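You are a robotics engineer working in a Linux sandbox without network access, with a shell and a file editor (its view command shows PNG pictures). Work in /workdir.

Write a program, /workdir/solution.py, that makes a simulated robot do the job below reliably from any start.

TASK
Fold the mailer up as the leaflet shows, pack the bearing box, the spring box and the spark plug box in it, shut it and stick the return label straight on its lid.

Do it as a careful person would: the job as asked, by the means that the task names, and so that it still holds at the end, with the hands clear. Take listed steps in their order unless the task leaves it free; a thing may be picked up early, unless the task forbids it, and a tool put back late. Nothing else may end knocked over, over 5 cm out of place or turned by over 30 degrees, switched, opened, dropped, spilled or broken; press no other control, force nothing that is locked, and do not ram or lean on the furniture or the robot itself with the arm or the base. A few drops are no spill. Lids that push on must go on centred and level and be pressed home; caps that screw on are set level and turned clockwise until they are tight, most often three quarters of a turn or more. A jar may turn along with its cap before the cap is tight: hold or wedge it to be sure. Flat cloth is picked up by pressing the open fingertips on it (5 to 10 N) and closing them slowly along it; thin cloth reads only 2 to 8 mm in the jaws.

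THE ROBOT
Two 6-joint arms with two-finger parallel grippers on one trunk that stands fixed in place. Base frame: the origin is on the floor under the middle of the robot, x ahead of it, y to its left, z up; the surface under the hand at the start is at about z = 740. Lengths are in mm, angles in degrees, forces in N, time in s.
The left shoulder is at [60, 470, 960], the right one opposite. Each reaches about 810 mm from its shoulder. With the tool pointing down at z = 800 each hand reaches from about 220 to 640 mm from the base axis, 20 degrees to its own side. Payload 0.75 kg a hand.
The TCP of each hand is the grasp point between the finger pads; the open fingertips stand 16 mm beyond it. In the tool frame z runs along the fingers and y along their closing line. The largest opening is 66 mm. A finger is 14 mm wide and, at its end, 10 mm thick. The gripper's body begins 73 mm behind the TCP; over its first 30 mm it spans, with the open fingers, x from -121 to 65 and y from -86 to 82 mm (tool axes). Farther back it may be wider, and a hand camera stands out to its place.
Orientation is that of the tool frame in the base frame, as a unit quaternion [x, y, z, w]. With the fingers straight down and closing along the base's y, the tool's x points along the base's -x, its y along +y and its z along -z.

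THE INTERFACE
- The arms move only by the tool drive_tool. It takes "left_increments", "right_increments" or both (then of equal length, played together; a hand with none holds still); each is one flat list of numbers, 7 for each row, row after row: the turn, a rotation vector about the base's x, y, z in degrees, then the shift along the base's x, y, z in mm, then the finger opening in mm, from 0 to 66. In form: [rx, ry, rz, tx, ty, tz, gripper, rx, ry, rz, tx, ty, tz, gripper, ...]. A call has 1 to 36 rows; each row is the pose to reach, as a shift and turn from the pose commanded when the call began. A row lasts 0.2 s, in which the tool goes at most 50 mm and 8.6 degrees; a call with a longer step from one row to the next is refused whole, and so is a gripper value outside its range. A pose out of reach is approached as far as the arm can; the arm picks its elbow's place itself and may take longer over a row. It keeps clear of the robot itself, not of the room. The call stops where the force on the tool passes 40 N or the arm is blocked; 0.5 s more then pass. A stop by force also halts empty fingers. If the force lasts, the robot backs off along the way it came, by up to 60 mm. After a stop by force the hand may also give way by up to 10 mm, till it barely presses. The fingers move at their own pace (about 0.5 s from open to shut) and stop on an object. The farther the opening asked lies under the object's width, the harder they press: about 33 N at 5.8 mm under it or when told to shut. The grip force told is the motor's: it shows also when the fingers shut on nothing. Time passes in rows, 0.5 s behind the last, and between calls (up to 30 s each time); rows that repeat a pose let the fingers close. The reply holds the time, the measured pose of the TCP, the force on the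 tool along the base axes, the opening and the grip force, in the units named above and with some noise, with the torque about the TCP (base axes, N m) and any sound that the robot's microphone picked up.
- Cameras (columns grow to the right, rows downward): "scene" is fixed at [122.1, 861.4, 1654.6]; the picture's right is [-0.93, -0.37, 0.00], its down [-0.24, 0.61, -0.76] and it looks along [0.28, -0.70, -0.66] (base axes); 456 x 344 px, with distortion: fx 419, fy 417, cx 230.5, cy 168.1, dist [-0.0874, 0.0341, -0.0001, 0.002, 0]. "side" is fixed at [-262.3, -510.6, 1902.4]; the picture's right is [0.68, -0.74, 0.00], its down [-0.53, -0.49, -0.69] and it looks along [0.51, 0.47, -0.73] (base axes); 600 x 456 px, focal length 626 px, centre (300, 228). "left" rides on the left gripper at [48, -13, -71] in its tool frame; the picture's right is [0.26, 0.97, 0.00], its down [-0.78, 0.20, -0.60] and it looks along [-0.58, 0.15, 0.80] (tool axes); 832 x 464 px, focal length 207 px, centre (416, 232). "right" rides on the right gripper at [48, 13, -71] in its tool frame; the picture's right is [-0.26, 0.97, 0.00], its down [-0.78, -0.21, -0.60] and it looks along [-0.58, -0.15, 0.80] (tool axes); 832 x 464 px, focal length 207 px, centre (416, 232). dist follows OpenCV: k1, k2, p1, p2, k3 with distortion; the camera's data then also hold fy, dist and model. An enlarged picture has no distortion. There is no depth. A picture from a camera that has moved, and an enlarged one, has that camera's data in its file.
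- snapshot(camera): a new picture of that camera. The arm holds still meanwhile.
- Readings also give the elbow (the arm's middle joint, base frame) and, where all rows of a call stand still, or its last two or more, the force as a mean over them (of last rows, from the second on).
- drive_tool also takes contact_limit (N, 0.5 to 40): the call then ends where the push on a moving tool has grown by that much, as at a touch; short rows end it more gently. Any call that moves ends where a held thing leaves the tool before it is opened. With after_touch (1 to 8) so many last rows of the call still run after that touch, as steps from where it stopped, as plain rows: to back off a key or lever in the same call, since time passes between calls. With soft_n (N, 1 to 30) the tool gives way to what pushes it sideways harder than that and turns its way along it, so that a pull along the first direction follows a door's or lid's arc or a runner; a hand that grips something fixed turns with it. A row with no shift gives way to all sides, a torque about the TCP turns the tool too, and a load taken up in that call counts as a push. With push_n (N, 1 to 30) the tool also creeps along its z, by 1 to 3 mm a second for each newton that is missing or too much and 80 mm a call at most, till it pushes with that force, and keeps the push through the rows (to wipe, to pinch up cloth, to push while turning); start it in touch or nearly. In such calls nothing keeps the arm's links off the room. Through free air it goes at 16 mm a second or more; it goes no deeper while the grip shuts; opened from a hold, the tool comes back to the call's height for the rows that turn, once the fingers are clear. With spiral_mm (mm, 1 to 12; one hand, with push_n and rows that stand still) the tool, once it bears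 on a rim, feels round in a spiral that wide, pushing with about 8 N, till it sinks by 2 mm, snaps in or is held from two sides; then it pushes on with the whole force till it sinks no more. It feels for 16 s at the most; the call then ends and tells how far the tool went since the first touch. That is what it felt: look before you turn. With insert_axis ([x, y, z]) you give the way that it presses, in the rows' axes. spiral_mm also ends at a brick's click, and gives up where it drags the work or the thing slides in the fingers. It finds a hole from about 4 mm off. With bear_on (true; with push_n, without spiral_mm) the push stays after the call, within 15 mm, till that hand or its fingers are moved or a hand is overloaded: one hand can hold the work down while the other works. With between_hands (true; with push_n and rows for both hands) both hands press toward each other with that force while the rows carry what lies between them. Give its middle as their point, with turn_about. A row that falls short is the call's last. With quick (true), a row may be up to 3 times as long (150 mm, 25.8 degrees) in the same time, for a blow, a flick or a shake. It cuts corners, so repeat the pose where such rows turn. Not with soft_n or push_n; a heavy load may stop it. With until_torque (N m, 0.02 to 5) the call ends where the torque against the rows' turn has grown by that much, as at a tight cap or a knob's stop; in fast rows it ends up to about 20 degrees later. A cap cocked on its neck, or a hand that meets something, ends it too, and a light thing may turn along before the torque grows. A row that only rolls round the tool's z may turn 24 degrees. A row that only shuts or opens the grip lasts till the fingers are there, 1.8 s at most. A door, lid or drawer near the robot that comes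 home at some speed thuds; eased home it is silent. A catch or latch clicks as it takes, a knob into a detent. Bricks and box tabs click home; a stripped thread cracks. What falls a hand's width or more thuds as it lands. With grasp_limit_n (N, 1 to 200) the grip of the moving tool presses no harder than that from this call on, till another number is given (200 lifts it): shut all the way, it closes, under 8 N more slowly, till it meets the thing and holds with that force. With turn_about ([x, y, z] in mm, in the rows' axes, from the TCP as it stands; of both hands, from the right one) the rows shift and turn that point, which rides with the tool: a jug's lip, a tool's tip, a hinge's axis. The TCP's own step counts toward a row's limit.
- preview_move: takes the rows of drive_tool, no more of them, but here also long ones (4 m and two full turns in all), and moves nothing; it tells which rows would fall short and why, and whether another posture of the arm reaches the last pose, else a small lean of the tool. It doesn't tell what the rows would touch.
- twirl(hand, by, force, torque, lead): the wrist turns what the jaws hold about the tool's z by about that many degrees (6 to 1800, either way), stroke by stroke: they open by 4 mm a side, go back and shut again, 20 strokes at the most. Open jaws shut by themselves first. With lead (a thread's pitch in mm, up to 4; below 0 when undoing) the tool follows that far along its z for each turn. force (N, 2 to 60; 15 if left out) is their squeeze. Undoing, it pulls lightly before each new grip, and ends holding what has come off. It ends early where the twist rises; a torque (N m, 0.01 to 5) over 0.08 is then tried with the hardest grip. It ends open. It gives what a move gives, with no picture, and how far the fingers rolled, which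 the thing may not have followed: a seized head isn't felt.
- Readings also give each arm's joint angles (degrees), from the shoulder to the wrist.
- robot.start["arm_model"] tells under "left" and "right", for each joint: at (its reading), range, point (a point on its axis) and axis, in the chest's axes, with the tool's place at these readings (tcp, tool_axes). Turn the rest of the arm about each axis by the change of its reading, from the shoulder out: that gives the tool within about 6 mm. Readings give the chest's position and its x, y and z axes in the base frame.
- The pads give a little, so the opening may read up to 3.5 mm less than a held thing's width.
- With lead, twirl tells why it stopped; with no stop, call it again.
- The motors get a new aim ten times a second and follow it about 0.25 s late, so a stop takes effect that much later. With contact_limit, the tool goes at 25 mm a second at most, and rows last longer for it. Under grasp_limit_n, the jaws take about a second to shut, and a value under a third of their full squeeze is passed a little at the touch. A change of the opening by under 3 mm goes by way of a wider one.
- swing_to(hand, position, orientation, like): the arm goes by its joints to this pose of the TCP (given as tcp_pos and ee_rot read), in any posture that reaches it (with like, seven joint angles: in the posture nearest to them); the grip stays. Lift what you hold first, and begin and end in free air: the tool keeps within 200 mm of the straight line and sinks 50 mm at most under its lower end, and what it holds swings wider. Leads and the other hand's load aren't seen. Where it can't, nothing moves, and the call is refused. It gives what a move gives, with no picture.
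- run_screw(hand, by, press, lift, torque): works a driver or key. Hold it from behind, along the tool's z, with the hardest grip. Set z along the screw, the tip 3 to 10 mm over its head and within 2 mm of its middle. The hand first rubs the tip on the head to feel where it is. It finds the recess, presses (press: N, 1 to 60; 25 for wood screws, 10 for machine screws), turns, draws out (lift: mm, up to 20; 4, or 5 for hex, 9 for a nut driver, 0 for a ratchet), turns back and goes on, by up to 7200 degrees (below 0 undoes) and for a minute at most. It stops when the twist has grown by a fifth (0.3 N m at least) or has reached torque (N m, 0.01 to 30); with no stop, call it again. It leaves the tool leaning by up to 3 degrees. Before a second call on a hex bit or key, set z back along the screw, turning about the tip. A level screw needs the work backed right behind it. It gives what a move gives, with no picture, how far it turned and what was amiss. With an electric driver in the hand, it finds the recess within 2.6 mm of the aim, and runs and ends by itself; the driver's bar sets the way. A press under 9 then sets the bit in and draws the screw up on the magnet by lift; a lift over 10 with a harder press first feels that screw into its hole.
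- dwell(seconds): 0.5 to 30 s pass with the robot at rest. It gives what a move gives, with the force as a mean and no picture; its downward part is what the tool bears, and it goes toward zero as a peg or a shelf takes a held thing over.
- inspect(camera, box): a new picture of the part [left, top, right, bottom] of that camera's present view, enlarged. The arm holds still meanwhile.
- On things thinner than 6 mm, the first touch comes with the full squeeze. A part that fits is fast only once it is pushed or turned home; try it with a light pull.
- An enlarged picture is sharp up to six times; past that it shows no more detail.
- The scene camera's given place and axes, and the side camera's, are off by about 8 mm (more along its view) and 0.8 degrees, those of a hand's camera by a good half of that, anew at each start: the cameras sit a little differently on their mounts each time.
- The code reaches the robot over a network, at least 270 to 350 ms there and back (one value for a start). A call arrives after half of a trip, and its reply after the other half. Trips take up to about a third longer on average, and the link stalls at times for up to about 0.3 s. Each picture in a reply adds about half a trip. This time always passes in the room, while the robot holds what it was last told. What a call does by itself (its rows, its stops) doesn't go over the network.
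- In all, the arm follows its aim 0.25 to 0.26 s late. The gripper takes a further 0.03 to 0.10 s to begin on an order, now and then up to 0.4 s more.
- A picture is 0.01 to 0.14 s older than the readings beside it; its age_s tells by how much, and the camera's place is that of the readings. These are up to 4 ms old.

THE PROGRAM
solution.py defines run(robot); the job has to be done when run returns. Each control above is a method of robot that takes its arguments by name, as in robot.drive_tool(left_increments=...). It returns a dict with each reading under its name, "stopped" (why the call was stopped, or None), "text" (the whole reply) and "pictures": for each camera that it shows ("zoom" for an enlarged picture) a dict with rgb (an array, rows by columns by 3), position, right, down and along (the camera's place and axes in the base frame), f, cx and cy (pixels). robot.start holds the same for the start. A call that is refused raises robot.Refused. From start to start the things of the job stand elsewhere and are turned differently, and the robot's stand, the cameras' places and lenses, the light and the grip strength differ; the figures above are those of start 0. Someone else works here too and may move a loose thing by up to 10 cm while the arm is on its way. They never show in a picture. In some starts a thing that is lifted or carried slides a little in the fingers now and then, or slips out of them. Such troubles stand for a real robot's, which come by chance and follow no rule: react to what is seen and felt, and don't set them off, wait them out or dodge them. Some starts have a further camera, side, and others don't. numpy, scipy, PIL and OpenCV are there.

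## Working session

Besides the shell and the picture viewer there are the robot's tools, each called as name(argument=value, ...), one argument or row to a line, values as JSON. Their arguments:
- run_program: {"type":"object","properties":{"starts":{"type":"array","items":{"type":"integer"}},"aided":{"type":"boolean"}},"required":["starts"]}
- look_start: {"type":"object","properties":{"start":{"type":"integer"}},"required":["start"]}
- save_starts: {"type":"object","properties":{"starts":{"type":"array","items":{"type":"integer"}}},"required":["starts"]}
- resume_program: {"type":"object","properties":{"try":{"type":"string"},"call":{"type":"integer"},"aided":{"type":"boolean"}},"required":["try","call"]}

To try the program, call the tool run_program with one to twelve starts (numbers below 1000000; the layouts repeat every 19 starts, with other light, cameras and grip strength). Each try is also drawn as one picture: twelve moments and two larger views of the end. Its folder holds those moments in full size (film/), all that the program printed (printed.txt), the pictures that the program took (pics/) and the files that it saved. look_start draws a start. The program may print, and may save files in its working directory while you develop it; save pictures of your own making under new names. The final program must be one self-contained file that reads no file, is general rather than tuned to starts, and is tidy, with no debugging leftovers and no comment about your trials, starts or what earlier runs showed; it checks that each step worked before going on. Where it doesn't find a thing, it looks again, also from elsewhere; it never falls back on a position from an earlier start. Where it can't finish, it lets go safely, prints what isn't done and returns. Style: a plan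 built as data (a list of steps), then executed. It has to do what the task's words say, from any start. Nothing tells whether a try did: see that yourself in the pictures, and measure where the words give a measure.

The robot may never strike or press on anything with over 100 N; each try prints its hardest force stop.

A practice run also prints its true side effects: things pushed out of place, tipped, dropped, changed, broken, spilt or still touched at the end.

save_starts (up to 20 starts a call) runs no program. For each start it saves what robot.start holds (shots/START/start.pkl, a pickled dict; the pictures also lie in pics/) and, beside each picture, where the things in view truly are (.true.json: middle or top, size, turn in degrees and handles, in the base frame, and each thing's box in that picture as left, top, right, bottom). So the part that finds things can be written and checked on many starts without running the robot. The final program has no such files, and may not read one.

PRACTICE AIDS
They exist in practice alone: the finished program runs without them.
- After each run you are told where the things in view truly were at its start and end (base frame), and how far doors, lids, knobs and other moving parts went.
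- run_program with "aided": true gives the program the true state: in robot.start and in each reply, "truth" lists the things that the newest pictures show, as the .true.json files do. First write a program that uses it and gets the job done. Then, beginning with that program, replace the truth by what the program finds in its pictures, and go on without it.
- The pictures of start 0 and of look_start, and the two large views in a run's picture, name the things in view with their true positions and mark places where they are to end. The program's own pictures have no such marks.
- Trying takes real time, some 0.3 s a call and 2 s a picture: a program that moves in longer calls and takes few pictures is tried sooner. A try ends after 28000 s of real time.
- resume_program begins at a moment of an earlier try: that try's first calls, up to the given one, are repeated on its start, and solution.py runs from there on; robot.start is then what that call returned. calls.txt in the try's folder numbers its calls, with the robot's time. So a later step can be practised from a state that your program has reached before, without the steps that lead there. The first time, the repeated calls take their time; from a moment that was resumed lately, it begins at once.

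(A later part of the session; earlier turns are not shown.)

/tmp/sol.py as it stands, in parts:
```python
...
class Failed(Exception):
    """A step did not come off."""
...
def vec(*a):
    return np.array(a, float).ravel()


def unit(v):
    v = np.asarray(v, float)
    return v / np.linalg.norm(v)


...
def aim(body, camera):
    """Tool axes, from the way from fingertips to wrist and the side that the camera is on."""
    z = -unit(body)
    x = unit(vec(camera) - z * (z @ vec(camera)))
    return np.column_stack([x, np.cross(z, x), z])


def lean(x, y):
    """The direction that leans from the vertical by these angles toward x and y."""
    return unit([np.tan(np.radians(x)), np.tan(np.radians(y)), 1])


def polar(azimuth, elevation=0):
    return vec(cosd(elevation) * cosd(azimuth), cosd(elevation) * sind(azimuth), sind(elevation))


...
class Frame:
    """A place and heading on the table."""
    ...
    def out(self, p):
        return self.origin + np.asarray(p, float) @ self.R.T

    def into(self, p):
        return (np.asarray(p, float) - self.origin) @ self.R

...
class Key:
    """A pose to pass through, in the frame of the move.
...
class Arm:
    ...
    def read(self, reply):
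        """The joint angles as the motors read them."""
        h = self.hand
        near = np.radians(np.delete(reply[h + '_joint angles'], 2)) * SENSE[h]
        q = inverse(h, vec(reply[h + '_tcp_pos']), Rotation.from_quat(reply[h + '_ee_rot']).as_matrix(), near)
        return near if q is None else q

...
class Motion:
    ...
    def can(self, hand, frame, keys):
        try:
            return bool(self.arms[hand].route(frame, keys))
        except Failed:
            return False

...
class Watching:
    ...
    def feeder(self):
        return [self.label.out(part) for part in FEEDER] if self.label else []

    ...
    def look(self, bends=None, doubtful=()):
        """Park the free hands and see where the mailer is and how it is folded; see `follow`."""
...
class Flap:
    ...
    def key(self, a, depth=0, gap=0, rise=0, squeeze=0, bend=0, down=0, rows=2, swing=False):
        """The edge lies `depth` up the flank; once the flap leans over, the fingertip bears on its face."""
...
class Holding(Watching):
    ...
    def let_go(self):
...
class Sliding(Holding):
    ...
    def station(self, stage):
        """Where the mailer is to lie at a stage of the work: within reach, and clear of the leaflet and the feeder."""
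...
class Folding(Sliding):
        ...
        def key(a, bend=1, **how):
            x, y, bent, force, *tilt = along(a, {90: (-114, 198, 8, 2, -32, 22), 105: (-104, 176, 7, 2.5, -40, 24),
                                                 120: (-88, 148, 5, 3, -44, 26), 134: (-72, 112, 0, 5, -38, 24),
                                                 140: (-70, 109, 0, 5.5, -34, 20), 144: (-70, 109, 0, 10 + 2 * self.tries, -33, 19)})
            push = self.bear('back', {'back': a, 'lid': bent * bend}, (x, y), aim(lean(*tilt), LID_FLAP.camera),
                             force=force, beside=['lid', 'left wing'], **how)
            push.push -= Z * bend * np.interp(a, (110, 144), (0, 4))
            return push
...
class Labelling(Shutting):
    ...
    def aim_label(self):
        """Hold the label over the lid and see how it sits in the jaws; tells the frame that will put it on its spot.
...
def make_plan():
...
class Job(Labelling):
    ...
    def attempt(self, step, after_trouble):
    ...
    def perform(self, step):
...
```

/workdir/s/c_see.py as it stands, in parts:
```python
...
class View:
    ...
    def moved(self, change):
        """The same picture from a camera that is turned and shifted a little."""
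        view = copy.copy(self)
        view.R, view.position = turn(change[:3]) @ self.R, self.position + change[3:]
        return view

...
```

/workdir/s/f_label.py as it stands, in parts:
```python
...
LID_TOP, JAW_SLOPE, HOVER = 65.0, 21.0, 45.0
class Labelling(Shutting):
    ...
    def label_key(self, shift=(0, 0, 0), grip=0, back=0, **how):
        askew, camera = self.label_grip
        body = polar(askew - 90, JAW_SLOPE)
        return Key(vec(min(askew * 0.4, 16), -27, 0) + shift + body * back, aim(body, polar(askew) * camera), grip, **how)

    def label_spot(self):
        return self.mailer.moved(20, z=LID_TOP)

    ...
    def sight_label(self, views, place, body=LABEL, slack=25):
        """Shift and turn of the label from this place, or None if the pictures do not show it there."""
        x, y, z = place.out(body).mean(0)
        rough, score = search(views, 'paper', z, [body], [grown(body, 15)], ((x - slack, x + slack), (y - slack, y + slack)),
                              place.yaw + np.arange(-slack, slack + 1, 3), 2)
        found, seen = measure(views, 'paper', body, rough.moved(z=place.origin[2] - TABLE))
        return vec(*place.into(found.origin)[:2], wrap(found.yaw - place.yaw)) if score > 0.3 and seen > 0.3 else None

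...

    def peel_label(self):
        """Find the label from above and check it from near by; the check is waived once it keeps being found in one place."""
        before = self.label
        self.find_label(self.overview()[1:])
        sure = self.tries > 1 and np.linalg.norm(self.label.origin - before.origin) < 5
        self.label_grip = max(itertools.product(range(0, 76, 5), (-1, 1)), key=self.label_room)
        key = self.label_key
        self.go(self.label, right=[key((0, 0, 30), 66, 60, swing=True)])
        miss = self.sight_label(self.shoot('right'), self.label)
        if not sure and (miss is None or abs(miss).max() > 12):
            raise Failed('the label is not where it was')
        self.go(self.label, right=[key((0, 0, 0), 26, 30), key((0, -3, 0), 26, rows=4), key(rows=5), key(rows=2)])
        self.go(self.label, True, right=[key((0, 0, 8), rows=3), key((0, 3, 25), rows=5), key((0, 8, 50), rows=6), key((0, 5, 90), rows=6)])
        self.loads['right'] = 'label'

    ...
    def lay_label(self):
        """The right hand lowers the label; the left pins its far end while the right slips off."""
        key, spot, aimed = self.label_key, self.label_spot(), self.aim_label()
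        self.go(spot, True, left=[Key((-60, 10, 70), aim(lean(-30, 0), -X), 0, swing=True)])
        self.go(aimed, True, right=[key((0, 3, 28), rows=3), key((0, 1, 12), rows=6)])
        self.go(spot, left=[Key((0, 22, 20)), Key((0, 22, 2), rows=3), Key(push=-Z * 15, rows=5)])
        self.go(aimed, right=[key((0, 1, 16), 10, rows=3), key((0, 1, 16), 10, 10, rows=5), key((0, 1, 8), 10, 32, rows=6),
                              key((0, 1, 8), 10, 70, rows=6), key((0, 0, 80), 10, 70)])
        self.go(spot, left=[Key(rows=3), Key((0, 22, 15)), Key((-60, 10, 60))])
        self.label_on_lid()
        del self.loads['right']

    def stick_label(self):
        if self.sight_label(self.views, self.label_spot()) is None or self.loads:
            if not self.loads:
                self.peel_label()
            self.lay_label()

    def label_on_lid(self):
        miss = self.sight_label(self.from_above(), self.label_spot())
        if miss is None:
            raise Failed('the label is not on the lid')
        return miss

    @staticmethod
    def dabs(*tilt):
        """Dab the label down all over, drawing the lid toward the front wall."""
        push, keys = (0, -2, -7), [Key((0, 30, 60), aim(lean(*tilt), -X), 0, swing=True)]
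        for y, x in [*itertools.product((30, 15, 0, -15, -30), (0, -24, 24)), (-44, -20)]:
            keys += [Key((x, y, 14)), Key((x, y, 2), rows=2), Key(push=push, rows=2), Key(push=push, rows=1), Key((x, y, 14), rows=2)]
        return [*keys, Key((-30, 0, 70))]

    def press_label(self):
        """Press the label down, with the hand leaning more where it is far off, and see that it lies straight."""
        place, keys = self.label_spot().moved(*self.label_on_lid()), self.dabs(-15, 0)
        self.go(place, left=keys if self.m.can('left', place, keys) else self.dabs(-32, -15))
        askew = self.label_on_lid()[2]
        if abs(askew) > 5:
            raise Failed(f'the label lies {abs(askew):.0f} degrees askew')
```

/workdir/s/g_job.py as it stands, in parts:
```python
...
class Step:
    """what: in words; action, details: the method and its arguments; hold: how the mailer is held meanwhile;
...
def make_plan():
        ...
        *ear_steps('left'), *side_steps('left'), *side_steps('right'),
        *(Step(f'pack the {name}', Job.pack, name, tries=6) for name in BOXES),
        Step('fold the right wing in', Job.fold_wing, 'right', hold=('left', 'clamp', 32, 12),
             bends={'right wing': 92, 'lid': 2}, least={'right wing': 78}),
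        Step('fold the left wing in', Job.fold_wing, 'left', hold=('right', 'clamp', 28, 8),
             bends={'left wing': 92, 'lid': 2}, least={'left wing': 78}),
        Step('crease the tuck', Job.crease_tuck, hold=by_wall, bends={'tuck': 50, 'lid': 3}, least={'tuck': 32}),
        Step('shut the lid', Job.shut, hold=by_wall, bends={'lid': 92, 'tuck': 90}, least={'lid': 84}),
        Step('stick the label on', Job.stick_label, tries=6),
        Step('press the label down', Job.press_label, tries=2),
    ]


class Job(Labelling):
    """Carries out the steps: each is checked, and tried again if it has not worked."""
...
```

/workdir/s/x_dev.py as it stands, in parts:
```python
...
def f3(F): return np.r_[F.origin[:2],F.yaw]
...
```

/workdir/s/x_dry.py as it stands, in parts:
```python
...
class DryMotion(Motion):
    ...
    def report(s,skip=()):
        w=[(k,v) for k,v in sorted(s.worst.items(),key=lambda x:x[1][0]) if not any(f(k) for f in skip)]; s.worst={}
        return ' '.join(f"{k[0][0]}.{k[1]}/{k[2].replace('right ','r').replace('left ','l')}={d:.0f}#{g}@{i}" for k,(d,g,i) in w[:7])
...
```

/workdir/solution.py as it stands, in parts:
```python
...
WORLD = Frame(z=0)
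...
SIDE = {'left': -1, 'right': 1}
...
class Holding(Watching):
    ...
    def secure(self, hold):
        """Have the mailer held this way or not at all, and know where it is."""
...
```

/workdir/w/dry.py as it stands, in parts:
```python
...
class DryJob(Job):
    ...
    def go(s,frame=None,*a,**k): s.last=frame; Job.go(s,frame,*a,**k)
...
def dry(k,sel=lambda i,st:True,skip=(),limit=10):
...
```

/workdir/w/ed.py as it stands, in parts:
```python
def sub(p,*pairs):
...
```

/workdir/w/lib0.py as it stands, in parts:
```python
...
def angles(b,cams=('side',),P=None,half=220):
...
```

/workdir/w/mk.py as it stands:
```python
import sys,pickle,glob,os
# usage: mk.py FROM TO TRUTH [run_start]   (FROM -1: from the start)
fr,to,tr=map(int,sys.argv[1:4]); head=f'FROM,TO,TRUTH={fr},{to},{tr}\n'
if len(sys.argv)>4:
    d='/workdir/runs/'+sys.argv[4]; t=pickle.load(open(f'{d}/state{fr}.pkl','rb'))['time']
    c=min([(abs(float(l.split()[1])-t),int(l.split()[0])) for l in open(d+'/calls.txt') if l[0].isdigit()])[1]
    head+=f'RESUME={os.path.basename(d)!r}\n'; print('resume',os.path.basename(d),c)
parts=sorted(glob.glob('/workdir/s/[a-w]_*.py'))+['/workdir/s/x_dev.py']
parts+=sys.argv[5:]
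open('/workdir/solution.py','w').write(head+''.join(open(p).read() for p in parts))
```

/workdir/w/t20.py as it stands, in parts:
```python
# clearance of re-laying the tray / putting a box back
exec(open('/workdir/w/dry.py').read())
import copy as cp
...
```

```bash
cd /workdir; cat w/ed.py; python3 - <<'E'
exec(open('w/ed.py').read())
sub('f_label.py','''                              key((0, 1, 8), 10, 70, rows=6), key((0, 0, 80), 10, 70)])''','''                              key((0, 1, 8), 10, 54, rows=4), key((0, 0, 80), 10, 54)])''')
sub('f_label.py','''        if self.sight_label(self.views, self.label_spot()) is None or self.loads:
            if not self.loads:''','''        if self.sight_label(self.views, self.label_spot()) is None or self.loads:
            self.draw_back()
            if not self.loads:''')
src=open('s/f_label.py').read()
i=src.index('    @staticmethod\n    def dabs')
src=src[:i]+'''    def press_label(self):
        """Dab the label down all over, and see that it lies straight."""
        push, keys = (0, -2, -7), [Key((0, 30, 60))]
        for y, x in [*itertools.product((30, 15, 0, -15, -30), (0, -24, 24)), (-44, -20)]:
            keys += [Key((x, y, 14)), Key((x, y, 2), rows=2), Key(push=push, rows=2), Key(push=push, rows=1), Key((x, y, 14), rows=2)]
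        self.touch_lid(self.label_spot().moved(*self.label_on_lid()), [*keys, Key((-30, 0, 70))])
        askew = self.label_on_lid()[2]
        if abs(askew) > 5:
            raise Failed(f'the label lies {abs(askew):.0f} degrees askew')

    def press_home(self):
        """Draw the lid up to the front wall, beside the label, and see that it is down."""
        self.stroke_lid(-32, -Y * 14)
        self.look()
        if self.angles['back'] + self.angles['lid'] < 172:
            raise Failed('the lid stands open')
'''
src=src.replace('''    def peel_label(self):''','''    def touch_lid(self, place, keys):
        """Swing the shut left hand in to the first key and play the rest; it leans more where the mailer is far off."""
        upright, leaning = ([Key(keys[0].p, aim(lean(*tilt), -X), 0, swing=True), *keys[1:]] for tilt in ((-15, 0), (-32, -15)))
        self.go(place, left=upright if self.m.can('left', place, upright) else leaning)

    def stroke_lid(self, x, way):
        """Draw the lid this way under one fingertip; where the lid can go no farther, the whole mailer follows."""
        p, pull = vec(x, 0, LID_TOP + 2), unit(way) * 5 - Z * 10
        self.touch_lid(self.mailer, [Key(p + Z * 60), Key(p + Z * 10), Key(p, rows=2), Key(p, push=-Z * 10, rows=3),
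                                     Key(push=pull, rows=2), Key(p + way, push=pull, rows=int(np.linalg.norm(way) / 5) + 3),
                                     Key(rows=3), Key(p + way + Z * 60)])

    def draw_back(self):
        """If the shut mailer has been moved far from its place, draw it back; a label in the jaws waits over the feeder."""
        way = self.mailer.into(self.station('tray').origin)
        if np.linalg.norm(way) > 40:
            if self.loads:
                self.go(self.label, True, right=[self.label_key((0, 5, 90), swing=True)])
            self.stroke_lid(0, way)
            self.mailer = self.mailer.moved(*way[:2] * 0.9)
            self.look()

    def peel_label(self):''')
open('s/f_label.py','w').write(src)
sub('g_job.py','''Job.stick_label, tries=6),
        Step('press the label down', Job.press_label, tries=2),
''','''Job.stick_label, tries=8),
        Step('press the label down', Job.press_label, tries=2),
        Step('press the lid home', Job.press_home, tries=2),
''')
E
cat w/dry.py; sed -n 60,102p s/x_dry.py
```

```text
def sub(p,*pairs):
    p='/workdir/s/'+p; s=open(p).read()
    for a,b in zip(pairs[::2],pairs[1::2]):
        if isinstance(a,tuple):
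            i=s.index(a[0]); j=s.index(a[1],i) if a[1] else len(s); s=s[:i]+b+s[j:]
        else:
            assert a in s,a; s=s.replace(a,b)
    open(p,'w').write(s)
import glob
for f in sorted(glob.glob('/workdir/s/[a-w]_*.py'))+['/workdir/s/x_dry.py']: exec(open(f).read())
LEAF={0:(801,41,-91),1:(760,136,-84),2:(787,62,-83),4:(832,39,-92),7:(800,83,-92),9:(768,13,-86),10:(761,61,-86),11:(688,77,-86),12:(796,25,-88),13:(761,181,-86),16:(791,-37,-82),5:(860,55,-94),14:(866,1,-88),15:(790,60,-90)}
_k=Flap.key
def _key(s,a,*x,**k):
    r=_k(s,a,*x,**k); r.a={'back' if 'wing' in s.panel else s.panel:a}; return r
Flap.key=_key
def _wrap(cls,name,f):
    g=getattr(cls,name)
    def w(s,*x,**k):
        r=g(s,*x,**k); r.a=f(*x); return r
    setattr(cls,name,w)
_wrap(Folding,'bear',lambda p,a,*x:dict(a))
_wrap(Folding,'side_key',lambda h,o,t,i,*x:{f'{h} outer':o,f'{h} top':t,f'{h} inner':i})
_wrap(Shutting,'tuck_key',lambda l,t,*x:{'lid':l,'tuck':t})
_wrap(Shutting,'lid_key',lambda l,*x:{'lid':l,'tuck':90})
RES={'lift the lid end':{'back':5.5},'raise the back wall':{'back':42},'lift the front edge':{'front':11},'raise the front wall':{'front':50},'fold the back wall up':{'back':84},'fold the front wall up':{'front':86},
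 'stand the back wall upright':{'back':88},'crease the tuck':{'tuck':50},'shut the lid':{'lid':90,'tuck':90}}
for h in HANDS: RES.update({f'fold the {h} front ear in':{f'{h} front ear':92},f'fold the {h} back ear in':{f'{h} back ear':92,'back':78},f'raise the {h} side':{},f'lift the {h} side flap':{f'{h} top':5,f'{h} inner':11},f'roll the {h} side over and lock it':{f'{h} {n}':90 for n in('outer','top','inner')},f'fold the {h} wing in':{f'{h} wing':93}})
class DryJob(Job):
    TRIES=1
    def __init__(s,k):
        Job.__init__(s,DryMotion()); s.m.job=s; T=layout(k); F=lambda n,z=TABLE:Frame(*T[n]['centre'][:2],T[n]['yaw'],z)
        s.mailer=F('mailer'); s.label=F('return label',815); s.boxes={n:F(n) for n in BOXES}; s.leaflet=Frame(*LEAF.get(k,(765,60,-90))).moved(y=-96); s.live={}; s.busy=None; s.drags=0; s.moved=0
    def shoot(s,*h): s.m.time+=1+len(h)*.5; return []
    def track(s,b,d):
        s.angles.update(b); s.live={}; return True
    def sight(s,n,p,k): s.first=False; return p
    def find_label(s,v): pass
    def check_mailer(s,v): pass
    def grips(s,n): return True
    def survey(s): s.errors=True
    def sight_label(s,v,*a): return None if v is s.views else np.zeros(3)
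    def draw(s,n,p,R,way,far):
        s.busy=n; b=s.boxes[n]; print('draw',n,way,far); s.first=True; Job.draw(s,n,p,R,way,far); s.boxes[n]=Frame(*(b.origin+way*far)[:2],b.yaw); s.busy=None
    def drag(s,g): s.drags+=1; Job.drag(s,g)
    def pick(s,n,l): s.busy=n; s.first=True; s.moved+=len(l)>1; return Job.pick(s,n,l)
    def go(s,frame=None,*a,**k): s.last=frame; Job.go(s,frame,*a,**k)
    def find_box(s,n,v):
        if not s.first and s.last is not WORLD: s.boxes[n]=s.last or s.mailer.moved(SLOTS[n][0],4,90); s.busy=None
        s.first=False; return 1
def measure(v,n,b,p): return p,1
def dry(k,sel=lambda i,st:True,skip=(),limit=10):
    j=DryJob(k)
    for i,st in enumerate(make_plan()):
        if i==0: j.errors=True; continue
        st.tries=1; j.step=st; j.m.limit=limit if sel(i,st) else -99; t=j.m.time
        try: j.perform(st)
        except Failed as e: print(k,i,'FAILED',st.what,e); return j
        r=j.m.report(skip)
        if r: print(k,i,st.what,'|',r)
    print(k,'time',round(j.m.time),'drags',j.drags,'staged',j.moved,[j.station(n).origin[:2].astype(int).tolist() for n in('back','front','ears','tray')])
    return j
def search_best(f,x0,sd,n=400,seed=0):
    r=np.random.default_rng(seed)
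    def val(x):
        d=f(x)
        return -1e3 if d is None else -4*np.log(np.exp(-np.clip(list(d.values()),-40,60)/4).sum())
    x=vec(x0); v=val(x); s=1.
    for i in range(n):
        y=x+r.normal(size=len(x))*sd*s*(r.random(len(x))<.6); w=val(y)
        if w>v: x,v=y,w
        s=max(.12,1-i/n)
    d=f(x); print(x.round(0),round(v,1),[(k,round(c)) for k,c in sorted(d.items(),key=lambda i:i[1])[:6]] if d else None); return x
        ims.append(im)
    return np.vstack(ims)
class Rb:
    class Refused(Exception): pass
class DryMotion(Motion):
    "angles follow the keys that carry them (key.a)"
    def __init__(s):
        s.heard='click'; s.arms={h:Arm(h) for h in HANDS}; s.time=0; s.shots=[]; s.limit=10; s.robot=Rb; s.worst={}; s.stride=2; s.open={'left':0,'right':0}
        for h,a in s.arms.items():
            k=gaze(h,*FAR_EYES[0]); a.q=inverse(h,k.p-k.R[:,2]*TIP,k.R); a.push=np.zeros(3); a.grip=66
    def go(s,frame,keys,carrying=False):
        routes={}; marks={}
        for h,ks in keys.items():
            a=s.arms[h]; st=a.q,a.push,a.grip; rows=[]
            try:
              for i,k in enumerate(ks):
                r=a.route(frame,ks[i:],count=1); a.q,a.push,a.grip=r[-1]; rows+=r
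                if hasattr(k,'a') and not k.swing: marks[len(rows)-1]=k.a
            finally: a.q,a.push,a.grip=st
            routes[h]=rows
        n=max(map(len,routes.values())); J=s.job
        obst=dict(leaflet=J.leaflet.out(LEAFLET),feeder=J.label.out(FEEDER[0]),label=J.label.out(FEEDER[1]),platform=PLATFORM,**{b.split()[0]:F.out(box_body(b)) for b,F in J.boxes.items() if b!=J.busy}); obst={k:faces(v) for k,v in obst.items()}
        A=dict(J.angles); A.update(J.live)
        for i in range(n):
            for h,r in routes.items(): a=s.arms[h]; a.q,a.push,a.grip=r[min(i,len(r)-1)]
            if marks and i>=min(marks): J.live.update({m:np.interp(i,list(marks),[v.get(m,bend_of(m,A)) for v in marks.values()]) for m in marks[min(marks)]}); A.update(J.live)
            st={h:(a.q,a.grip) for h,a in s.arms.items()}
            if J.step.action==Job.carry and frame is not J.mailer and J.held and frame.origin[2]==TABLE and not keys[h][0].swing and len(keys)==1 and J.held[0] in keys:
                p,R=s.arms[J.held[0]].tips(); k=keys[J.held[0]][0]; Rm=R@k.R.T; o=p-Rm@k.p; M=Frame(o[0],o[1],np.degrees(np.arctan2(Rm[1,0],Rm[0,0])))
            else: M=J.mailer
            if s.limit>-50 and (i%s.stride==0 or i==n-1):
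                for k,d in clear(st,M,A,obst,routes).items():
                    if d<s.worst.get(k,(s.limit+8*(k[2]=='platform'),))[0]: s.worst[k]=(d,len(s.shots),i)
        s.time+=n*.2+.9; s.shots.append((st,J.mailer,A))
    def report(s,skip=()):
        w=[(k,v) for k,v in sorted(s.worst.items(),key=lambda x:x[1][0]) if not any(f(k) for f in skip)]; s.worst={}
        return ' '.join(f"{k[0][0]}.{k[1]}/{k[2].replace('right ','r').replace('left ','l')}={d:.0f}#{g}@{i}" for k,(d,g,i) in w[:7])
    def measured(s,h): return s.arms[h].tips()
    def astray(s,h): return 0
    def opening(s,h): return s.open[h]
    def verify(s,h): pass
    def wait(s,t): s.time+=t
    def draw(s,idx,f='/workdir/w/a.png'): cv2.imwrite(f,np.hstack([picture(*s.shots[i]) for i in idx]))
```

```bash
cd /workdir; cat > w/t24.py <<'E'
exec(open('/workdir/w/dry.py').read())
import copy as cp
k=int(sys.argv[1])
j=DryJob(k); plan=make_plan(); j.m.limit=-99
for i,st in enumerate(plan):
    if i==0: j.errors=True; continue
    st.tries=1; j.step=st
    if i==35:
        j.let_go(); out=[]
        for loaded in (0,1):
          for d,a in [(0,0)]+[(100,a) for a in range(0,360,45)]:
            j2=cp.deepcopy(j); j2.m.shots=[]; j2.m.robot=Rb; j2.m.limit=5
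            try:
                if loaded: j2.m.limit=-99; j2.peel_label(); j2.aim_label(); j2.look(); j2.m.limit=-99
                j2.mailer=Frame(*(j2.mailer.origin+polar(a)*d)[:2],j2.mailer.yaw); j2.fresh=False; j2.m.limit=5 if d==0 else -99
                for s2 in plan[35:]: j2.step=s2; j2.attempt(s2,False)
                if d==0: print(k,j2.m.report())
            except Failed as e: out.append(f'{loaded} {d}@{a} {str(e)[4:]}')
        print(k,out); break
    j.perform(st); j.m.shots=[]
E
nproc; time (for k in 0 3 11 15; do python3 w/t24.py $k & done; wait) 2>&1 | cut -c1-400
```

```text
2
0 r.fing/label=-11#3@8 l.fing/tuck=-2#15@168 l.fing/lid=-2#9@6 r.fing/lid=1#10@0 r.fing/tuck=2#10@0 r.fing/feeder=2#3@10 r.fing/rwing=5#10@0
0 l.fing/tuck=-2#20@168 l.fing/lid=-2#14@6 r.fing/lid=1#15@0 r.fing/tuck=2#15@0 r.fing/rwing=5#15@0 r.fing/front=5#15@0 l.fing/front=5#20@166
0 []
15 r.fing/label=-11#3@8 l.fing/tuck=-2#15@168 l.fing/lid=-2#9@6 r.fing/lid=1#10@0 r.fing/tuck=2#10@0 r.fing/feeder=2#3@10 r.fing/rwing=5#10@0
15 l.fing/tuck=-2#20@168 l.fing/lid=-2#14@6 r.fing/lid=1#15@0 r.fing/tuck=2#15@0 r.fing/rwing=5#15@0 r.fing/front=5#15@0 l.fing/front=5#20@166
15 []
3 r.fing/label=-11#3@8 l.fing/tuck=-2#15@166 l.fing/lid=-2#9@8 r.fing/lid=1#10@0 r.fing/tuck=2#10@0 r.fing/feeder=2#3@10 r.fing/rwing=5#10@0
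3 l.fing/tuck=-2#20@166 l.fing/lid=-2#14@8 r.fing/lid=1#15@0 r.fing/tuck=2#15@0 r.fing/rwing=5#15@0 r.fing/front=5#15@0 l.fing/front=5#20@166
3 []
11 r.fing/label=-11#3@8 l.fing/tuck=-2#15@168 l.fing/lid=-2#9@6 r.fing/lid=1#10@0 r.fing/tuck=2#10@0 r.fing/feeder=2#3@10 r.fing/rwing=5#10@0
11 l.fing/tuck=-2#20@168 l.fing/lid=-2#14@6 r.fing/lid=1#15@0 r.fing/tuck=2#15@0 r.fing/rwing=5#15@0 r.fing/front=5#15@0 l.fing/front=5#20@166
11 []
real	2m2.717s
user	4m0.769s
sys	0m1.358s
```

```bash
cd /workdir; cp w/inj.py w/inj1.py; cat > w/inj.py <<'E'

# ---- dev: really displace the shut mailer
_K=int(re.findall(r'\d+',os.getcwd())[-1])%12
LABOFF=[(25,0),(30,0),(25,10),(95,0),(95,270),(60,180),(70,225),(95,315),(80,90),(70,135),(20,0),None][_K]
STALE=_K in(1,3,4,6,9)
_perform=Job.perform
def perform(s,st):
    if s.i==35 and LABOFF:
        s.secure(None); old=s.mailer; h='right' if LABOFF[1]>200 else 'left'; way=polar(LABOFF[1]); p=old.out((0,0,67)); R=aim(vec(-.35,-SIDE[h]*.4,1),-X); pull=way*5-Z*10
        try: s.go(WORLD,**{h:[Key(p+Z*70,R,0,swing=True),Key(p+Z*10),Key(p,rows=2),Key(p,push=-Z*10,rows=3),Key(push=pull,rows=2),Key(p+way*LABOFF[0],push=pull,rows=LABOFF[0]//5),Key(rows=3),Key(p+way*LABOFF[0]+Z*70)]})
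        except Failed as e: print('INJ fail',e)
        s.look(); print('INJ label',f3(old),f3(s.mailer),STALE)
        if STALE: s.mailer=old; s.fresh=True
    _perform(s,st)
Job.perform=perform
E
python3 w/mk.py -1 99 0; cat w/inj.py >> solution.py; python3 -c "import ast;ast.parse(open('solution.py').read())"
```

```text
(no output)
```

run_program(
  starts=[132,133,134,135,136,137,138,139,140,141,142,143],
  aided=true,
)

```text
start 132: the program ran to its end; ended at 2067 s after 654 calls; force stops 0; side effects: none; picture: runs/081_start132/film.png
truly, at the start (base frame, mm): mailer middle [283.0, -32.0, 741.0], turned -73.0 degrees; bearing box middle [305.0, 370.0, 749.0], turned -114.0 degrees; mailer inside top [287.0, -31.0, 743.0], turned -73.0 degrees; spring box middle [391.0, 259.0, 749.0], turned -121.0 degrees; spark plug box middle [497.0, 241.0, 751.0], turned 178.0 degrees; return label middle [314.0, -453.0, 815.0], turned -83.0 degrees; mailer front wall middle [200.0, -58.0, 741.0], turned to 0.0 degrees (shut 90.0, open 0.0); mailer left back ear middle [330.0, 113.0, 741.0], turned to 0.0 degrees (shut 90.0, open 0.0); mailer left lid wing middle [417.0, 130.0, 741.0], turned to 0.0 degrees (shut 90.0, open 0.0); mailer left inner wall middle [224.0, 163.0, 741.0], turned to 0.0 degrees (shut 90.0, open 0.0); mailer right outer wall middle [323.0, -161.0, 741.0], turned to -0.0 degrees (shut 90.0, open 0.0); mailer back wall middle [368.0, -6.0, 741.0], turned to -0.0 degrees (shut 90.0, open 0.0); mailer right front ear middle [237.0, -177.0, 741.0], turned to -0.0 degrees (shut 90.0, open 0.0); mailer left wall top middle [234.0, 131.0, 741.0], turned to 0.0 degrees (shut 90.0, open 0.0); mailer right wall top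 middle [333.0, -194.0, 741.0], turned to 0.0 degrees (shut 90.0, open 0.0); mailer right back ear middle [403.0, -126.0, 741.0], turned to 0.0 degrees (shut 90.0, open 0.0)
truly, at the end (base frame, mm): return label middle [366.0, -3.0, 804.0], turned -93.0 degrees; label feeder middle [357.0, -448.0, 777.0], turned -83.0 degrees; mailer left wall top middle [380.0, 119.0, 804.0], turned to 90.6 degrees (shut 90.0, open 0.0); mailer left outer wall middle [380.0, 122.0, 773.0], turned to 89.6 degrees (shut 90.0, open 0.0); mailer left lid wing middle [382.0, 109.0, 779.0], turned to 93.2 degrees (shut 90.0, open 0.0); mailer right wall top middle [371.0, -81.0, 804.0], turned to 91.6 degrees (shut 90.0, open 0.0); mailer left inner wall middle [380.0, 115.0, 773.0], turned to 88.8 degrees (shut 90.0, open 0.0); mailer right outer wall middle [370.0, -85.0, 773.0], turned to 89.6 degrees (shut 90.0, open 0.0); mailer right inner wall middle [371.0, -78.0, 773.0], turned to 87.7 degrees (shut 90.0, open 0.0); mailer right lid wing middle [373.0, -70.0, 779.0], turned to 98.3 degrees (shut 90.0, open 0.0); mailer lid middle [377.0, 19.0, 802.0], turned to 92.2 degrees (shut 90.0, open 0.0); mailer back wall middle [432.0, 16.0, 773.0], turned to 90.2 degrees (shut 90.0, open 0.0)
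truly, parts that move: mailer front wall turns from 90 (shut) to 0 (open) degrees: 0 at the start, 0 to 147.3 on the way, 90.3 at the end; mailer left back ear turns from 90 (shut) to 0 (open) degrees: 0 at the start, -31.8 to 154.2 on the way, 89.5 at the end; mailer left lid wing turns from 90 (shut) to 0 (open) degrees: 0 at the start, 0 to 156.1 on the way, 93.2 at the end; mailer left inner wall turns from 90 (shut) to 0 (open) degrees: 0 at the start, 0 to 99.7 on the way, 88.8 at the end; mailer right outer wall turns from 90 (shut) to 0 (open) degrees: -0 at the start, -0 to 90.5 on the way, 89.6 at the end; mailer back wall turns from 90 (shut) to 0 (open) degrees: -0 at the start, -0 to 149.1 on the way, 90.2 at the end; mailer right front ear turns from 90 (shut) to 0 (open) degrees: -0 at the start, -26 to 152.5 on the way, 89.5 at the end; mailer left wall top turns from 90 (shut) to 0 (open) degrees: 0 at the start, -0.2 to 99.5 on the way, 90.6 at the end
INJ label [365.3  18.9 -93.8] [386.5  18.9 -94. ] False
1884 s, stick the label on: right hand out of reach, approached as far as the arm can: row 23 (row 23: the arm can't take that pose from this posture; short by 9.0 mm and 1.0 degrees)
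35 stick the label on tries 2
END front=91 back=90 lid=93 tuck=89 lo=90 li=90 lfe=90 lbe=90 lw=95 ro=90 ri=90 rfe=90 rbe=90 rw=96

start 133: the program ran to its end; ended at 2163 s after 690 calls; force stops 2, the hardest at 40 N; side effects: none; picture: runs/081_start133/film.png
truly, at the start (base frame, mm): mailer middle [374.0, -22.0, 741.0], turned -84.0 degrees; bearing box middle [595.0, 392.0, 749.0], turned -48.0 degrees; mailer inside top [378.0, -21.0, 743.0], turned -84.0 degrees; spring box middle [424.0, 280.0, 749.0], turned 48.0 degrees; spark plug box middle [605.0, 232.0, 751.0], turned 101.0 degrees; return label middle [554.0, -312.0, 815.0], turned -120.0 degrees; mailer right front ear middle [300.0, -155.0, 741.0], turned to -0.0 degrees (shut 90.0, open 0.0); mailer right outer wall middle [388.0, -156.0, 741.0], turned to -0.0 degrees (shut 90.0, open 0.0); mailer front wall middle [287.0, -30.0, 741.0], turned to 0.0 degrees (shut 90.0, open 0.0); mailer right wall top middle [391.0, -191.0, 741.0], turned to 0.0 degrees (shut 90.0, open 0.0); mailer right back ear middle [473.0, -138.0, 741.0], turned to 0.0 degrees (shut 90.0, open 0.0); mailer back wall middle [462.0, -13.0, 741.0], turned to -0.0 degrees (shut 90.0, open 0.0); mailer right inner wall middle [394.0, -225.0, 741.0], turned to 0.0 degrees (shut 90.0, open 0.0); mailer left front ear middle [276.0, 94.0, 741.0], turned to -0.0 degrees (shut 90.0, open 0.0); mailer left outer wall middle [361.0, 113.0, 741.0], turned to -0.0 degrees (shut 90.0, open 0.0); mailer right lid wing middle [560.0, -119.0, 741.0], turned to 0.0 degrees (shut 90.0, open 0.0)
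truly, at the end (base frame, mm): return label middle [382.0, 6.0, 803.0], turned -89.0 degrees; label feeder middle [591.0, -334.0, 777.0], turned -120.0 degrees; mailer left wall top middle [394.0, 126.0, 804.0], turned to 90.9 degrees (shut 90.0, open 0.0); mailer left outer wall middle [394.0, 129.0, 773.0], turned to 89.6 degrees (shut 90.0, open 0.0); mailer left lid wing middle [395.0, 116.0, 779.0], turned to 93.6 degrees (shut 90.0, open 0.0); mailer left inner wall middle [394.0, 122.0, 773.0], turned to 88.5 degrees (shut 90.0, open 0.0); mailer right wall top middle [390.0, -75.0, 804.0], turned to 91.9 degrees (shut 90.0, open 0.0); mailer right outer wall middle [390.0, -78.0, 773.0], turned to 89.6 degrees (shut 90.0, open 0.0); mailer right inner wall middle [390.0, -71.0, 773.0], turned to 87.4 degrees (shut 90.0, open 0.0); mailer right lid wing middle [392.0, -64.0, 779.0], turned to 97.6 degrees (shut 90.0, open 0.0); mailer lid middle [393.0, 25.0, 802.0], turned to 91.9 degrees (shut 90.0, open 0.0); mailer back wall middle [448.0, 24.0, 773.0], turned to 90.5 degrees (shut 90.0, open 0.0); mailer tuck flap middle [338.0, 26.0, 772.0], turned to 87.6 degrees (shut 90.0, open 0.0); mailer front wall middle [335.0, 26.0, 773.0], turned to 89.5 degrees (shut 90.0, open 0.0)
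truly, parts that move: mailer right front ear turns from 90 (shut) to 0 (open) degrees: -0 at the start, -23.4 to 152.6 on the way, 89.5 at the end; mailer right outer wall turns from 90 (shut) to 0 (open) degrees: -0 at the start, -0 to 90.5 on the way, 89.6 at the end; mailer front wall turns from 90 (shut) to 0 (open) degrees: 0 at the start, 0 to 146.5 on the way, 89.5 at the end; mailer right wall top turns from 90 (shut) to 0 (open) degrees: 0 at the start, -0.3 to 99.5 on the way, 91.9 at the end; mailer right back ear turns from 90 (shut) to 0 (open) degrees: 0 at the start, -29.3 to 152.1 on the way, 89.5 at the end; mailer back wall turns from 90 (shut) to 0 (open) degrees: -0 at the start, -0 to 148.5 on the way, 90.5 at the end; mailer right inner wall turns from 90 (shut) to 0 (open) degrees: 0 at the start, -0.1 to 100.4 on the way, 87.4 at the end; mailer left front ear turns from 90 (shut) to 0 (open) degrees: -0 at the start, -23.4 to 151.8 on the way, 89.5 at the end
366 s, lift the front edge: stopped in row 18 (left hand): the force on the tool passed its limit at 40 N (the readings are from after the stop); the commanded pose is now the measured one
435 s, lift the front edge: stopped in row 12 (left hand): the force on the tool passed its limit at 40 N (the readings are from after the stop); the commanded pose is now the measured one
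8 lift the front edge tries 3
INJ label [369.   26.9 -90.7] [389.   25.9 -92.3] True
1982 s, stick the label on: the mailer has moved
35 stick the label on tries 2
END front=90 back=91 lid=95 tuck=82 lo=90 li=90 lfe=90 lbe=90 lw=93 ro=90 ri=90 rfe=90 rbe=90 rw=94

start 134: the program ran to its end; ended at 1954 s after 648 calls; force stops 0; side effects: none; picture: runs/081_start134/film.png
truly, at the start (base frame, mm): mailer middle [310.0, 23.0, 741.0], turned -80.0 degrees; bearing box middle [428.0, 274.0, 749.0], turned -46.0 degrees; mailer inside top [314.0, 24.0, 743.0], turned -80.0 degrees; spring box middle [553.0, 358.0, 749.0], turned 2.0 degrees; spark plug box middle [565.0, 244.0, 751.0], turned 173.0 degrees; return label middle [598.0, -316.0, 815.0], turned -78.0 degrees; mailer right outer wall middle [332.0, -110.0, 741.0], turned to -0.0 degrees (shut 90.0, open 0.0); mailer right wall top middle [338.0, -145.0, 741.0], turned to 0.0 degrees (shut 90.0, open 0.0); mailer right back ear middle [416.0, -86.0, 741.0], turned to 0.0 degrees (shut 90.0, open 0.0); mailer right inner wall middle [344.0, -178.0, 741.0], turned to 0.0 degrees (shut 90.0, open 0.0); mailer right front ear middle [245.0, -115.0, 741.0], turned to -0.0 degrees (shut 90.0, open 0.0); mailer back wall middle [397.0, 37.0, 741.0], turned to -0.0 degrees (shut 90.0, open 0.0); mailer front wall middle [223.0, 8.0, 741.0], turned to 0.0 degrees (shut 90.0, open 0.0); mailer right lid wing middle [502.0, -62.0, 741.0], turned to 0.0 degrees (shut 90.0, open 0.0); mailer lid middle [482.0, 52.0, 741.0], turned to -0.0 degrees (shut 90.0, open 0.0); mailer left back ear middle [375.0, 160.0, 741.0], turned to 0.0 degrees (shut 90.0, open 0.0)
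truly, at the end (base frame, mm): return label middle [368.0, -2.0, 804.0], turned -89.0 degrees; mailer left wall top middle [372.0, 121.0, 805.0], turned to 89.5 degrees (shut 90.0, open 0.0); label feeder middle [640.0, -307.0, 777.0], turned -78.0 degrees; mailer left outer wall middle [372.0, 125.0, 773.0], turned to 89.6 degrees (shut 90.0, open 0.0); mailer left lid wing middle [374.0, 113.0, 779.0], turned to 91.8 degrees (shut 90.0, open 0.0); mailer right wall top middle [375.0, -79.0, 805.0], turned to 89.9 degrees (shut 90.0, open 0.0); mailer left inner wall middle [372.0, 118.0, 774.0], turned to 89.8 degrees (shut 90.0, open 0.0); mailer right outer wall middle [375.0, -82.0, 773.0], turned to 89.6 degrees (shut 90.0, open 0.0); mailer right inner wall middle [375.0, -75.0, 774.0], turned to 89.4 degrees (shut 90.0, open 0.0); mailer right lid wing middle [377.0, -68.0, 779.0], turned to 97.2 degrees (shut 90.0, open 0.0); mailer lid middle [375.0, 21.0, 802.0], turned to 92.2 degrees (shut 90.0, open 0.0); mailer back wall middle [430.0, 22.0, 773.0], turned to 90.3 degrees (shut 90.0, open 0.0); mailer leaflet middle [757.0, 135.0, 873.0], turned -84.0 degrees
truly, parts that move: mailer right outer wall turns from 90 (shut) to 0 (open) degrees: -0 at the start, -0 to 90.5 on the way, 89.6 at the end; mailer right wall top turns from 90 (shut) to 0 (open) degrees: 0 at the start, -0.3 to 98.1 on the way, 89.9 at the end; mailer right back ear turns from 90 (shut) to 0 (open) degrees: 0 at the start, -26.3 to 152.1 on the way, 89.5 at the end; mailer right inner wall turns from 90 (shut) to 0 (open) degrees: 0 at the start, 0 to 99.6 on the way, 89.4 at the end; mailer right front ear turns from 90 (shut) to 0 (open) degrees: -0 at the start, -20.8 to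 152.9 on the way, 89.5 at the end; mailer back wall turns from 90 (shut) to 0 (open) degrees: -0 at the start, -0 to 147.1 on the way, 90.3 at the end; mailer front wall turns from 90 (shut) to 0 (open) degrees: 0 at the start, 0 to 145.5 on the way, 89.1 at the end; mailer right lid wing turns from 90 (shut) to 0 (open) degrees: 0 at the start, 0 to 162.8 on the way, 97.2 at the end
120 s, move the bearing box out of the way: stopped in row 1 (left hand): the held thing left the tool; the commanded pose is now the measured one
1 move the bearing box out of the way tries 2
INJ label [367.9  17.2 -91.1] [383.1  23.3 -91.7] False
END front=90 back=90 lid=93 tuck=83 lo=90 li=90 lfe=90 lbe=90 lw=92 ro=90 ri=90 rfe=90 rbe=90 rw=94

start 135: the program ran to its end; ended at 2079 s after 683 calls; force stops 0; side effects: none; picture: runs/081_start135/film.png
truly, at the start (base frame, mm): mailer middle [342.0, -66.0, 741.0], turned -107.0 degrees; bearing box middle [541.0, 364.0, 749.0], turned -149.0 degrees; mailer inside top [346.0, -67.0, 743.0], turned -107.0 degrees; spring box middle [575.0, 188.0, 749.0], turned -44.0 degrees; spark plug box middle [460.0, 235.0, 751.0], turned 104.0 degrees; return label middle [635.0, -400.0, 815.0], turned -129.0 degrees; mailer back wall middle [426.0, -91.0, 741.0], turned to -0.0 degrees (shut 90.0, open 0.0); mailer front wall middle [258.0, -41.0, 741.0], turned to 0.0 degrees (shut 90.0, open 0.0); mailer right outer wall middle [303.0, -195.0, 741.0], turned to -0.0 degrees (shut 90.0, open 0.0); mailer right back ear middle [389.0, -210.0, 741.0], turned to 0.0 degrees (shut 90.0, open 0.0); mailer right front ear middle [223.0, -161.0, 741.0], turned to -0.0 degrees (shut 90.0, open 0.0); mailer right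 wall top middle [293.0, -229.0, 741.0], turned to 0.0 degrees (shut 90.0, open 0.0); mailer left inner wall middle [400.0, 130.0, 741.0], turned to 0.0 degrees (shut 90.0, open 0.0); mailer left outer wall middle [380.0, 64.0, 741.0], turned to -0.0 degrees (shut 90.0, open 0.0); mailer lid middle [509.0, -116.0, 741.0], turned to -0.0 degrees (shut 90.0, open 0.0); mailer left back ear middle [460.0, 29.0, 741.0], turned to 0.0 degrees (shut 90.0, open 0.0)
truly, at the end (base frame, mm): return label middle [396.0, -5.0, 804.0], turned -89.0 degrees; mailer left wall top middle [393.0, 118.0, 804.0], turned to 90.8 degrees (shut 90.0, open 0.0); mailer right wall top middle [400.0, -83.0, 805.0], turned to 90.3 degrees (shut 90.0, open 0.0); mailer left outer wall middle [393.0, 121.0, 773.0], turned to 89.6 degrees (shut 90.0, open 0.0); mailer left lid wing middle [394.0, 108.0, 779.0], turned to 93.9 degrees (shut 90.0, open 0.0); mailer left inner wall middle [393.0, 114.0, 773.0], turned to 88.6 degrees (shut 90.0, open 0.0); mailer right outer wall middle [400.0, -86.0, 773.0], turned to 89.6 degrees (shut 90.0, open 0.0); label feeder middle [669.0, -427.0, 777.0], turned -129.0 degrees; mailer right inner wall middle [400.0, -79.0, 773.0], turned to 89.1 degrees (shut 90.0, open 0.0); mailer right lid wing middle [401.0, -71.0, 779.0], turned to 97.2 degrees (shut 90.0, open 0.0); mailer lid middle [397.0, 18.0, 802.0], turned to 91.2 degrees (shut 90.0, open 0.0); mailer back wall middle [452.0, 20.0, 773.0], turned to 91.2 degrees (shut 90.0, open 0.0)
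truly, parts that move: mailer back wall turns from 90 (shut) to 0 (open) degrees: -0 at the start, -0 to 148.9 on the way, 91.2 at the end; mailer front wall turns from 90 (shut) to 0 (open) degrees: 0 at the start, 0 to 147.9 on the way, 89 at the end; mailer right outer wall turns from 90 (shut) to 0 (open) degrees: -0 at the start, -0 to 90.4 on the way, 89.6 at the end; mailer right back ear turns from 90 (shut) to 0 (open) degrees: 0 at the start, -31.2 to 151.3 on the way, 89.5 at the end; mailer right front ear turns from 90 (shut) to 0 (open) degrees: -0 at the start, -27.6 to 152.5 on the way, 89.5 at the end; mailer right wall top turns from 90 (shut) to 0 (open) degrees: 0 at the start, -0.3 to 99.8 on the way, 90.3 at the end; mailer left inner wall turns from 90 (shut) to 0 (open) degrees: 0 at the start, 0 to 100.4 on the way, 88.6 at the end; mailer left outer wall turns from 90 (shut) to 0 (open) degrees: -0 at the start, -0 to 90.5 on the way, 89.6 at the end
155 s, move the spark plug box out of the way: stopped in row 5 (left hand): the held thing left the tool; the commanded pose is now the measured one
3 move the spark plug box out of the way tries 2
INJ label [368.9  21.4 -89. ] [454.1  20.5 -95.1] True
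1867 s, stick the label on: the mailer has moved
35 stick the label on tries 2
END front=90 back=92 lid=91 tuck=86 lo=90 li=90 lfe=90 lbe=90 lw=92 ro=90 ri=90 rfe=90 rbe=90 rw=95

start 136: the program ran to its end; ended at 2131 s after 697 calls; force stops 0; side effects: none; picture: runs/081_start136/film.png
truly, at the start (base frame, mm): mailer middle [281.0, 66.0, 741.0], turned -81.0 degrees; bearing box middle [438.0, 456.0, 749.0], turned -156.0 degrees; mailer inside top [285.0, 66.0, 743.0], turned -81.0 degrees; spring box middle [596.0, 275.0, 749.0], turned 117.0 degrees; spark plug box middle [418.0, 329.0, 751.0], turned -141.0 degrees; return label middle [402.0, -305.0, 815.0], turned -61.0 degrees; mailer right back ear middle [386.0, -44.0, 741.0], turned to 0.0 degrees (shut 90.0, open 0.0); mailer right outer wall middle [302.0, -68.0, 741.0], turned to -0.0 degrees (shut 90.0, open 0.0); mailer right wall top middle [307.0, -102.0, 741.0], turned to 0.0 degrees (shut 90.0, open 0.0); mailer back wall middle [368.0, 79.0, 741.0], turned to -0.0 degrees (shut 90.0, open 0.0); mailer right inner wall middle [312.0, -136.0, 741.0], turned to 0.0 degrees (shut 90.0, open 0.0); mailer right lid wing middle [471.0, -21.0, 741.0], turned to 0.0 degrees (shut 90.0, open 0.0); mailer right front ear middle [214.0, -71.0, 741.0], turned to -0.0 degrees (shut 90.0, open 0.0); mailer lid middle [453.0, 93.0, 741.0], turned to -0.0 degrees (shut 90.0, open 0.0); mailer left inner wall middle [250.0, 268.0, 741.0], turned to 0.0 degrees (shut 90.0, open 0.0); mailer left back ear middle [347.0, 203.0, 741.0], turned to 0.0 degrees (shut 90.0, open 0.0)
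truly, at the end (base frame, mm): mailer inside top [371.0, 52.0, 743.0], turned -87.0 degrees; return label middle [365.0, 30.0, 804.0], turned -87.0 degrees; label feeder middle [440.0, -285.0, 777.0], turned -61.0 degrees; mailer left wall top middle [363.0, 152.0, 804.0], turned to 90.9 degrees (shut 90.0, open 0.0); mailer left outer wall middle [362.0, 155.0, 773.0], turned to 89.6 degrees (shut 90.0, open 0.0); mailer left lid wing middle [364.0, 143.0, 779.0], turned to 93.1 degrees (shut 90.0, open 0.0); mailer left inner wall middle [363.0, 148.0, 773.0], turned to 88.4 degrees (shut 90.0, open 0.0); mailer lid middle [368.0, 52.0, 802.0], turned to 91.2 degrees (shut 90.0, open 0.0); mailer right wall top middle [372.0, -48.0, 805.0], turned to 89.5 degrees (shut 90.0, open 0.0); mailer back wall middle [423.0, 55.0, 773.0], turned to 91.2 degrees (shut 90.0, open 0.0); mailer right outer wall middle [372.0, -51.0, 773.0], turned to 89.6 degrees (shut 90.0, open 0.0); mailer right inner wall middle [372.0, -44.0, 774.0], turned to 89.8 degrees (shut 90.0, open 0.0); mailer right lid wing middle [373.0, -38.0, 779.0], turned to 95.0 degrees (shut 90.0, open 0.0); mailer front wall middle [310.0, 49.0, 773.0], turned to 89.1 degrees (shut 90.0, open 0.0)
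truly, parts that move: mailer right back ear turns from 90 (shut) to 0 (open) degrees: 0 at the start, -33.6 to 146.9 on the way, 89.5 at the end; mailer right outer wall turns from 90 (shut) to 0 (open) degrees: -0 at the start, -0 to 90.4 on the way, 89.6 at the end; mailer right wall top turns from 90 (shut) to 0 (open) degrees: 0 at the start, -0.2 to 99.9 on the way, 89.5 at the end; mailer back wall turns from 90 (shut) to 0 (open) degrees: -0 at the start, -0 to 149.5 on the way, 91.2 at the end; mailer right inner wall turns from 90 (shut) to 0 (open) degrees: 0 at the start, 0 to 99.9 on the way, 89.8 at the end; mailer right lid wing turns from 90 (shut) to 0 (open) degrees: 0 at the start, 0 to 159 on the way, 95 at the end; mailer right front ear turns from 90 (shut) to 0 (open) degrees: -0 at the start, -21.9 to 152 on the way, 89.5 at the end; mailer lid turns from 90 (shut) to 0 (open) degrees: -0 at the start, -3.3 to 91.4 on the way, 91.2 at the end
164 s, move the spark plug box out of the way: stopped in row 5 (left hand): the held thing left the tool; the commanded pose is now the measured one
3 move the spark plug box out of the way tries 2
INJ label [365.9  69.6 -89.2] [368.2 -22.3 -88.9] True
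1915 s, stick the label on: the mailer has moved
35 stick the label on tries 2
END front=90 back=91 lid=92 tuck=84 lo=90 li=90 lfe=90 lbe=90 lw=92 ro=90 ri=90 rfe=90 rbe=90 rw=92

start 137: the program ran to its end; ended at 1909 s after 609 calls; force stops 0; side effects: none; picture: runs/081_start137/film.png
truly, at the start (base frame, mm): mailer middle [346.0, 52.0, 741.0], turned -113.0 degrees; bearing box middle [511.0, 381.0, 749.0], turned 169.0 degrees; mailer inside top [349.0, 50.0, 743.0], turned -113.0 degrees; spring box middle [602.0, 274.0, 749.0], turned -28.0 degrees; spark plug box middle [310.0, 335.0, 751.0], turned -79.0 degrees; return label middle [436.0, -357.0, 815.0], turned -66.0 degrees; mailer left inner wall middle [426.0, 239.0, 741.0], turned to 0.0 degrees (shut 90.0, open 0.0); mailer left wall top middle [412.0, 208.0, 741.0], turned to 0.0 degrees (shut 90.0, open 0.0); mailer left outer wall middle [399.0, 176.0, 741.0], turned to -0.0 degrees (shut 90.0, open 0.0); mailer right outer wall middle [293.0, -73.0, 741.0], turned to -0.0 degrees (shut 90.0, open 0.0); mailer right front ear middle [217.0, -29.0, 741.0], turned to -0.0 degrees (shut 90.0, open 0.0); mailer left front ear middle [315.0, 200.0, 741.0], turned to -0.0 degrees (shut 90.0, open 0.0); mailer right wall top middle [279.0, -105.0, 741.0], turned to 0.0 degrees (shut 90.0, open 0.0); mailer front wall middle [265.0, 86.0, 741.0], turned to 0.0 degrees (shut 90.0, open 0.0); mailer right back ear middle [377.0, -97.0, 741.0], turned to 0.0 degrees (shut 90.0, open 0.0); mailer right inner wall middle [266.0, -136.0, 741.0], turned to 0.0 degrees (shut 90.0, open 0.0)
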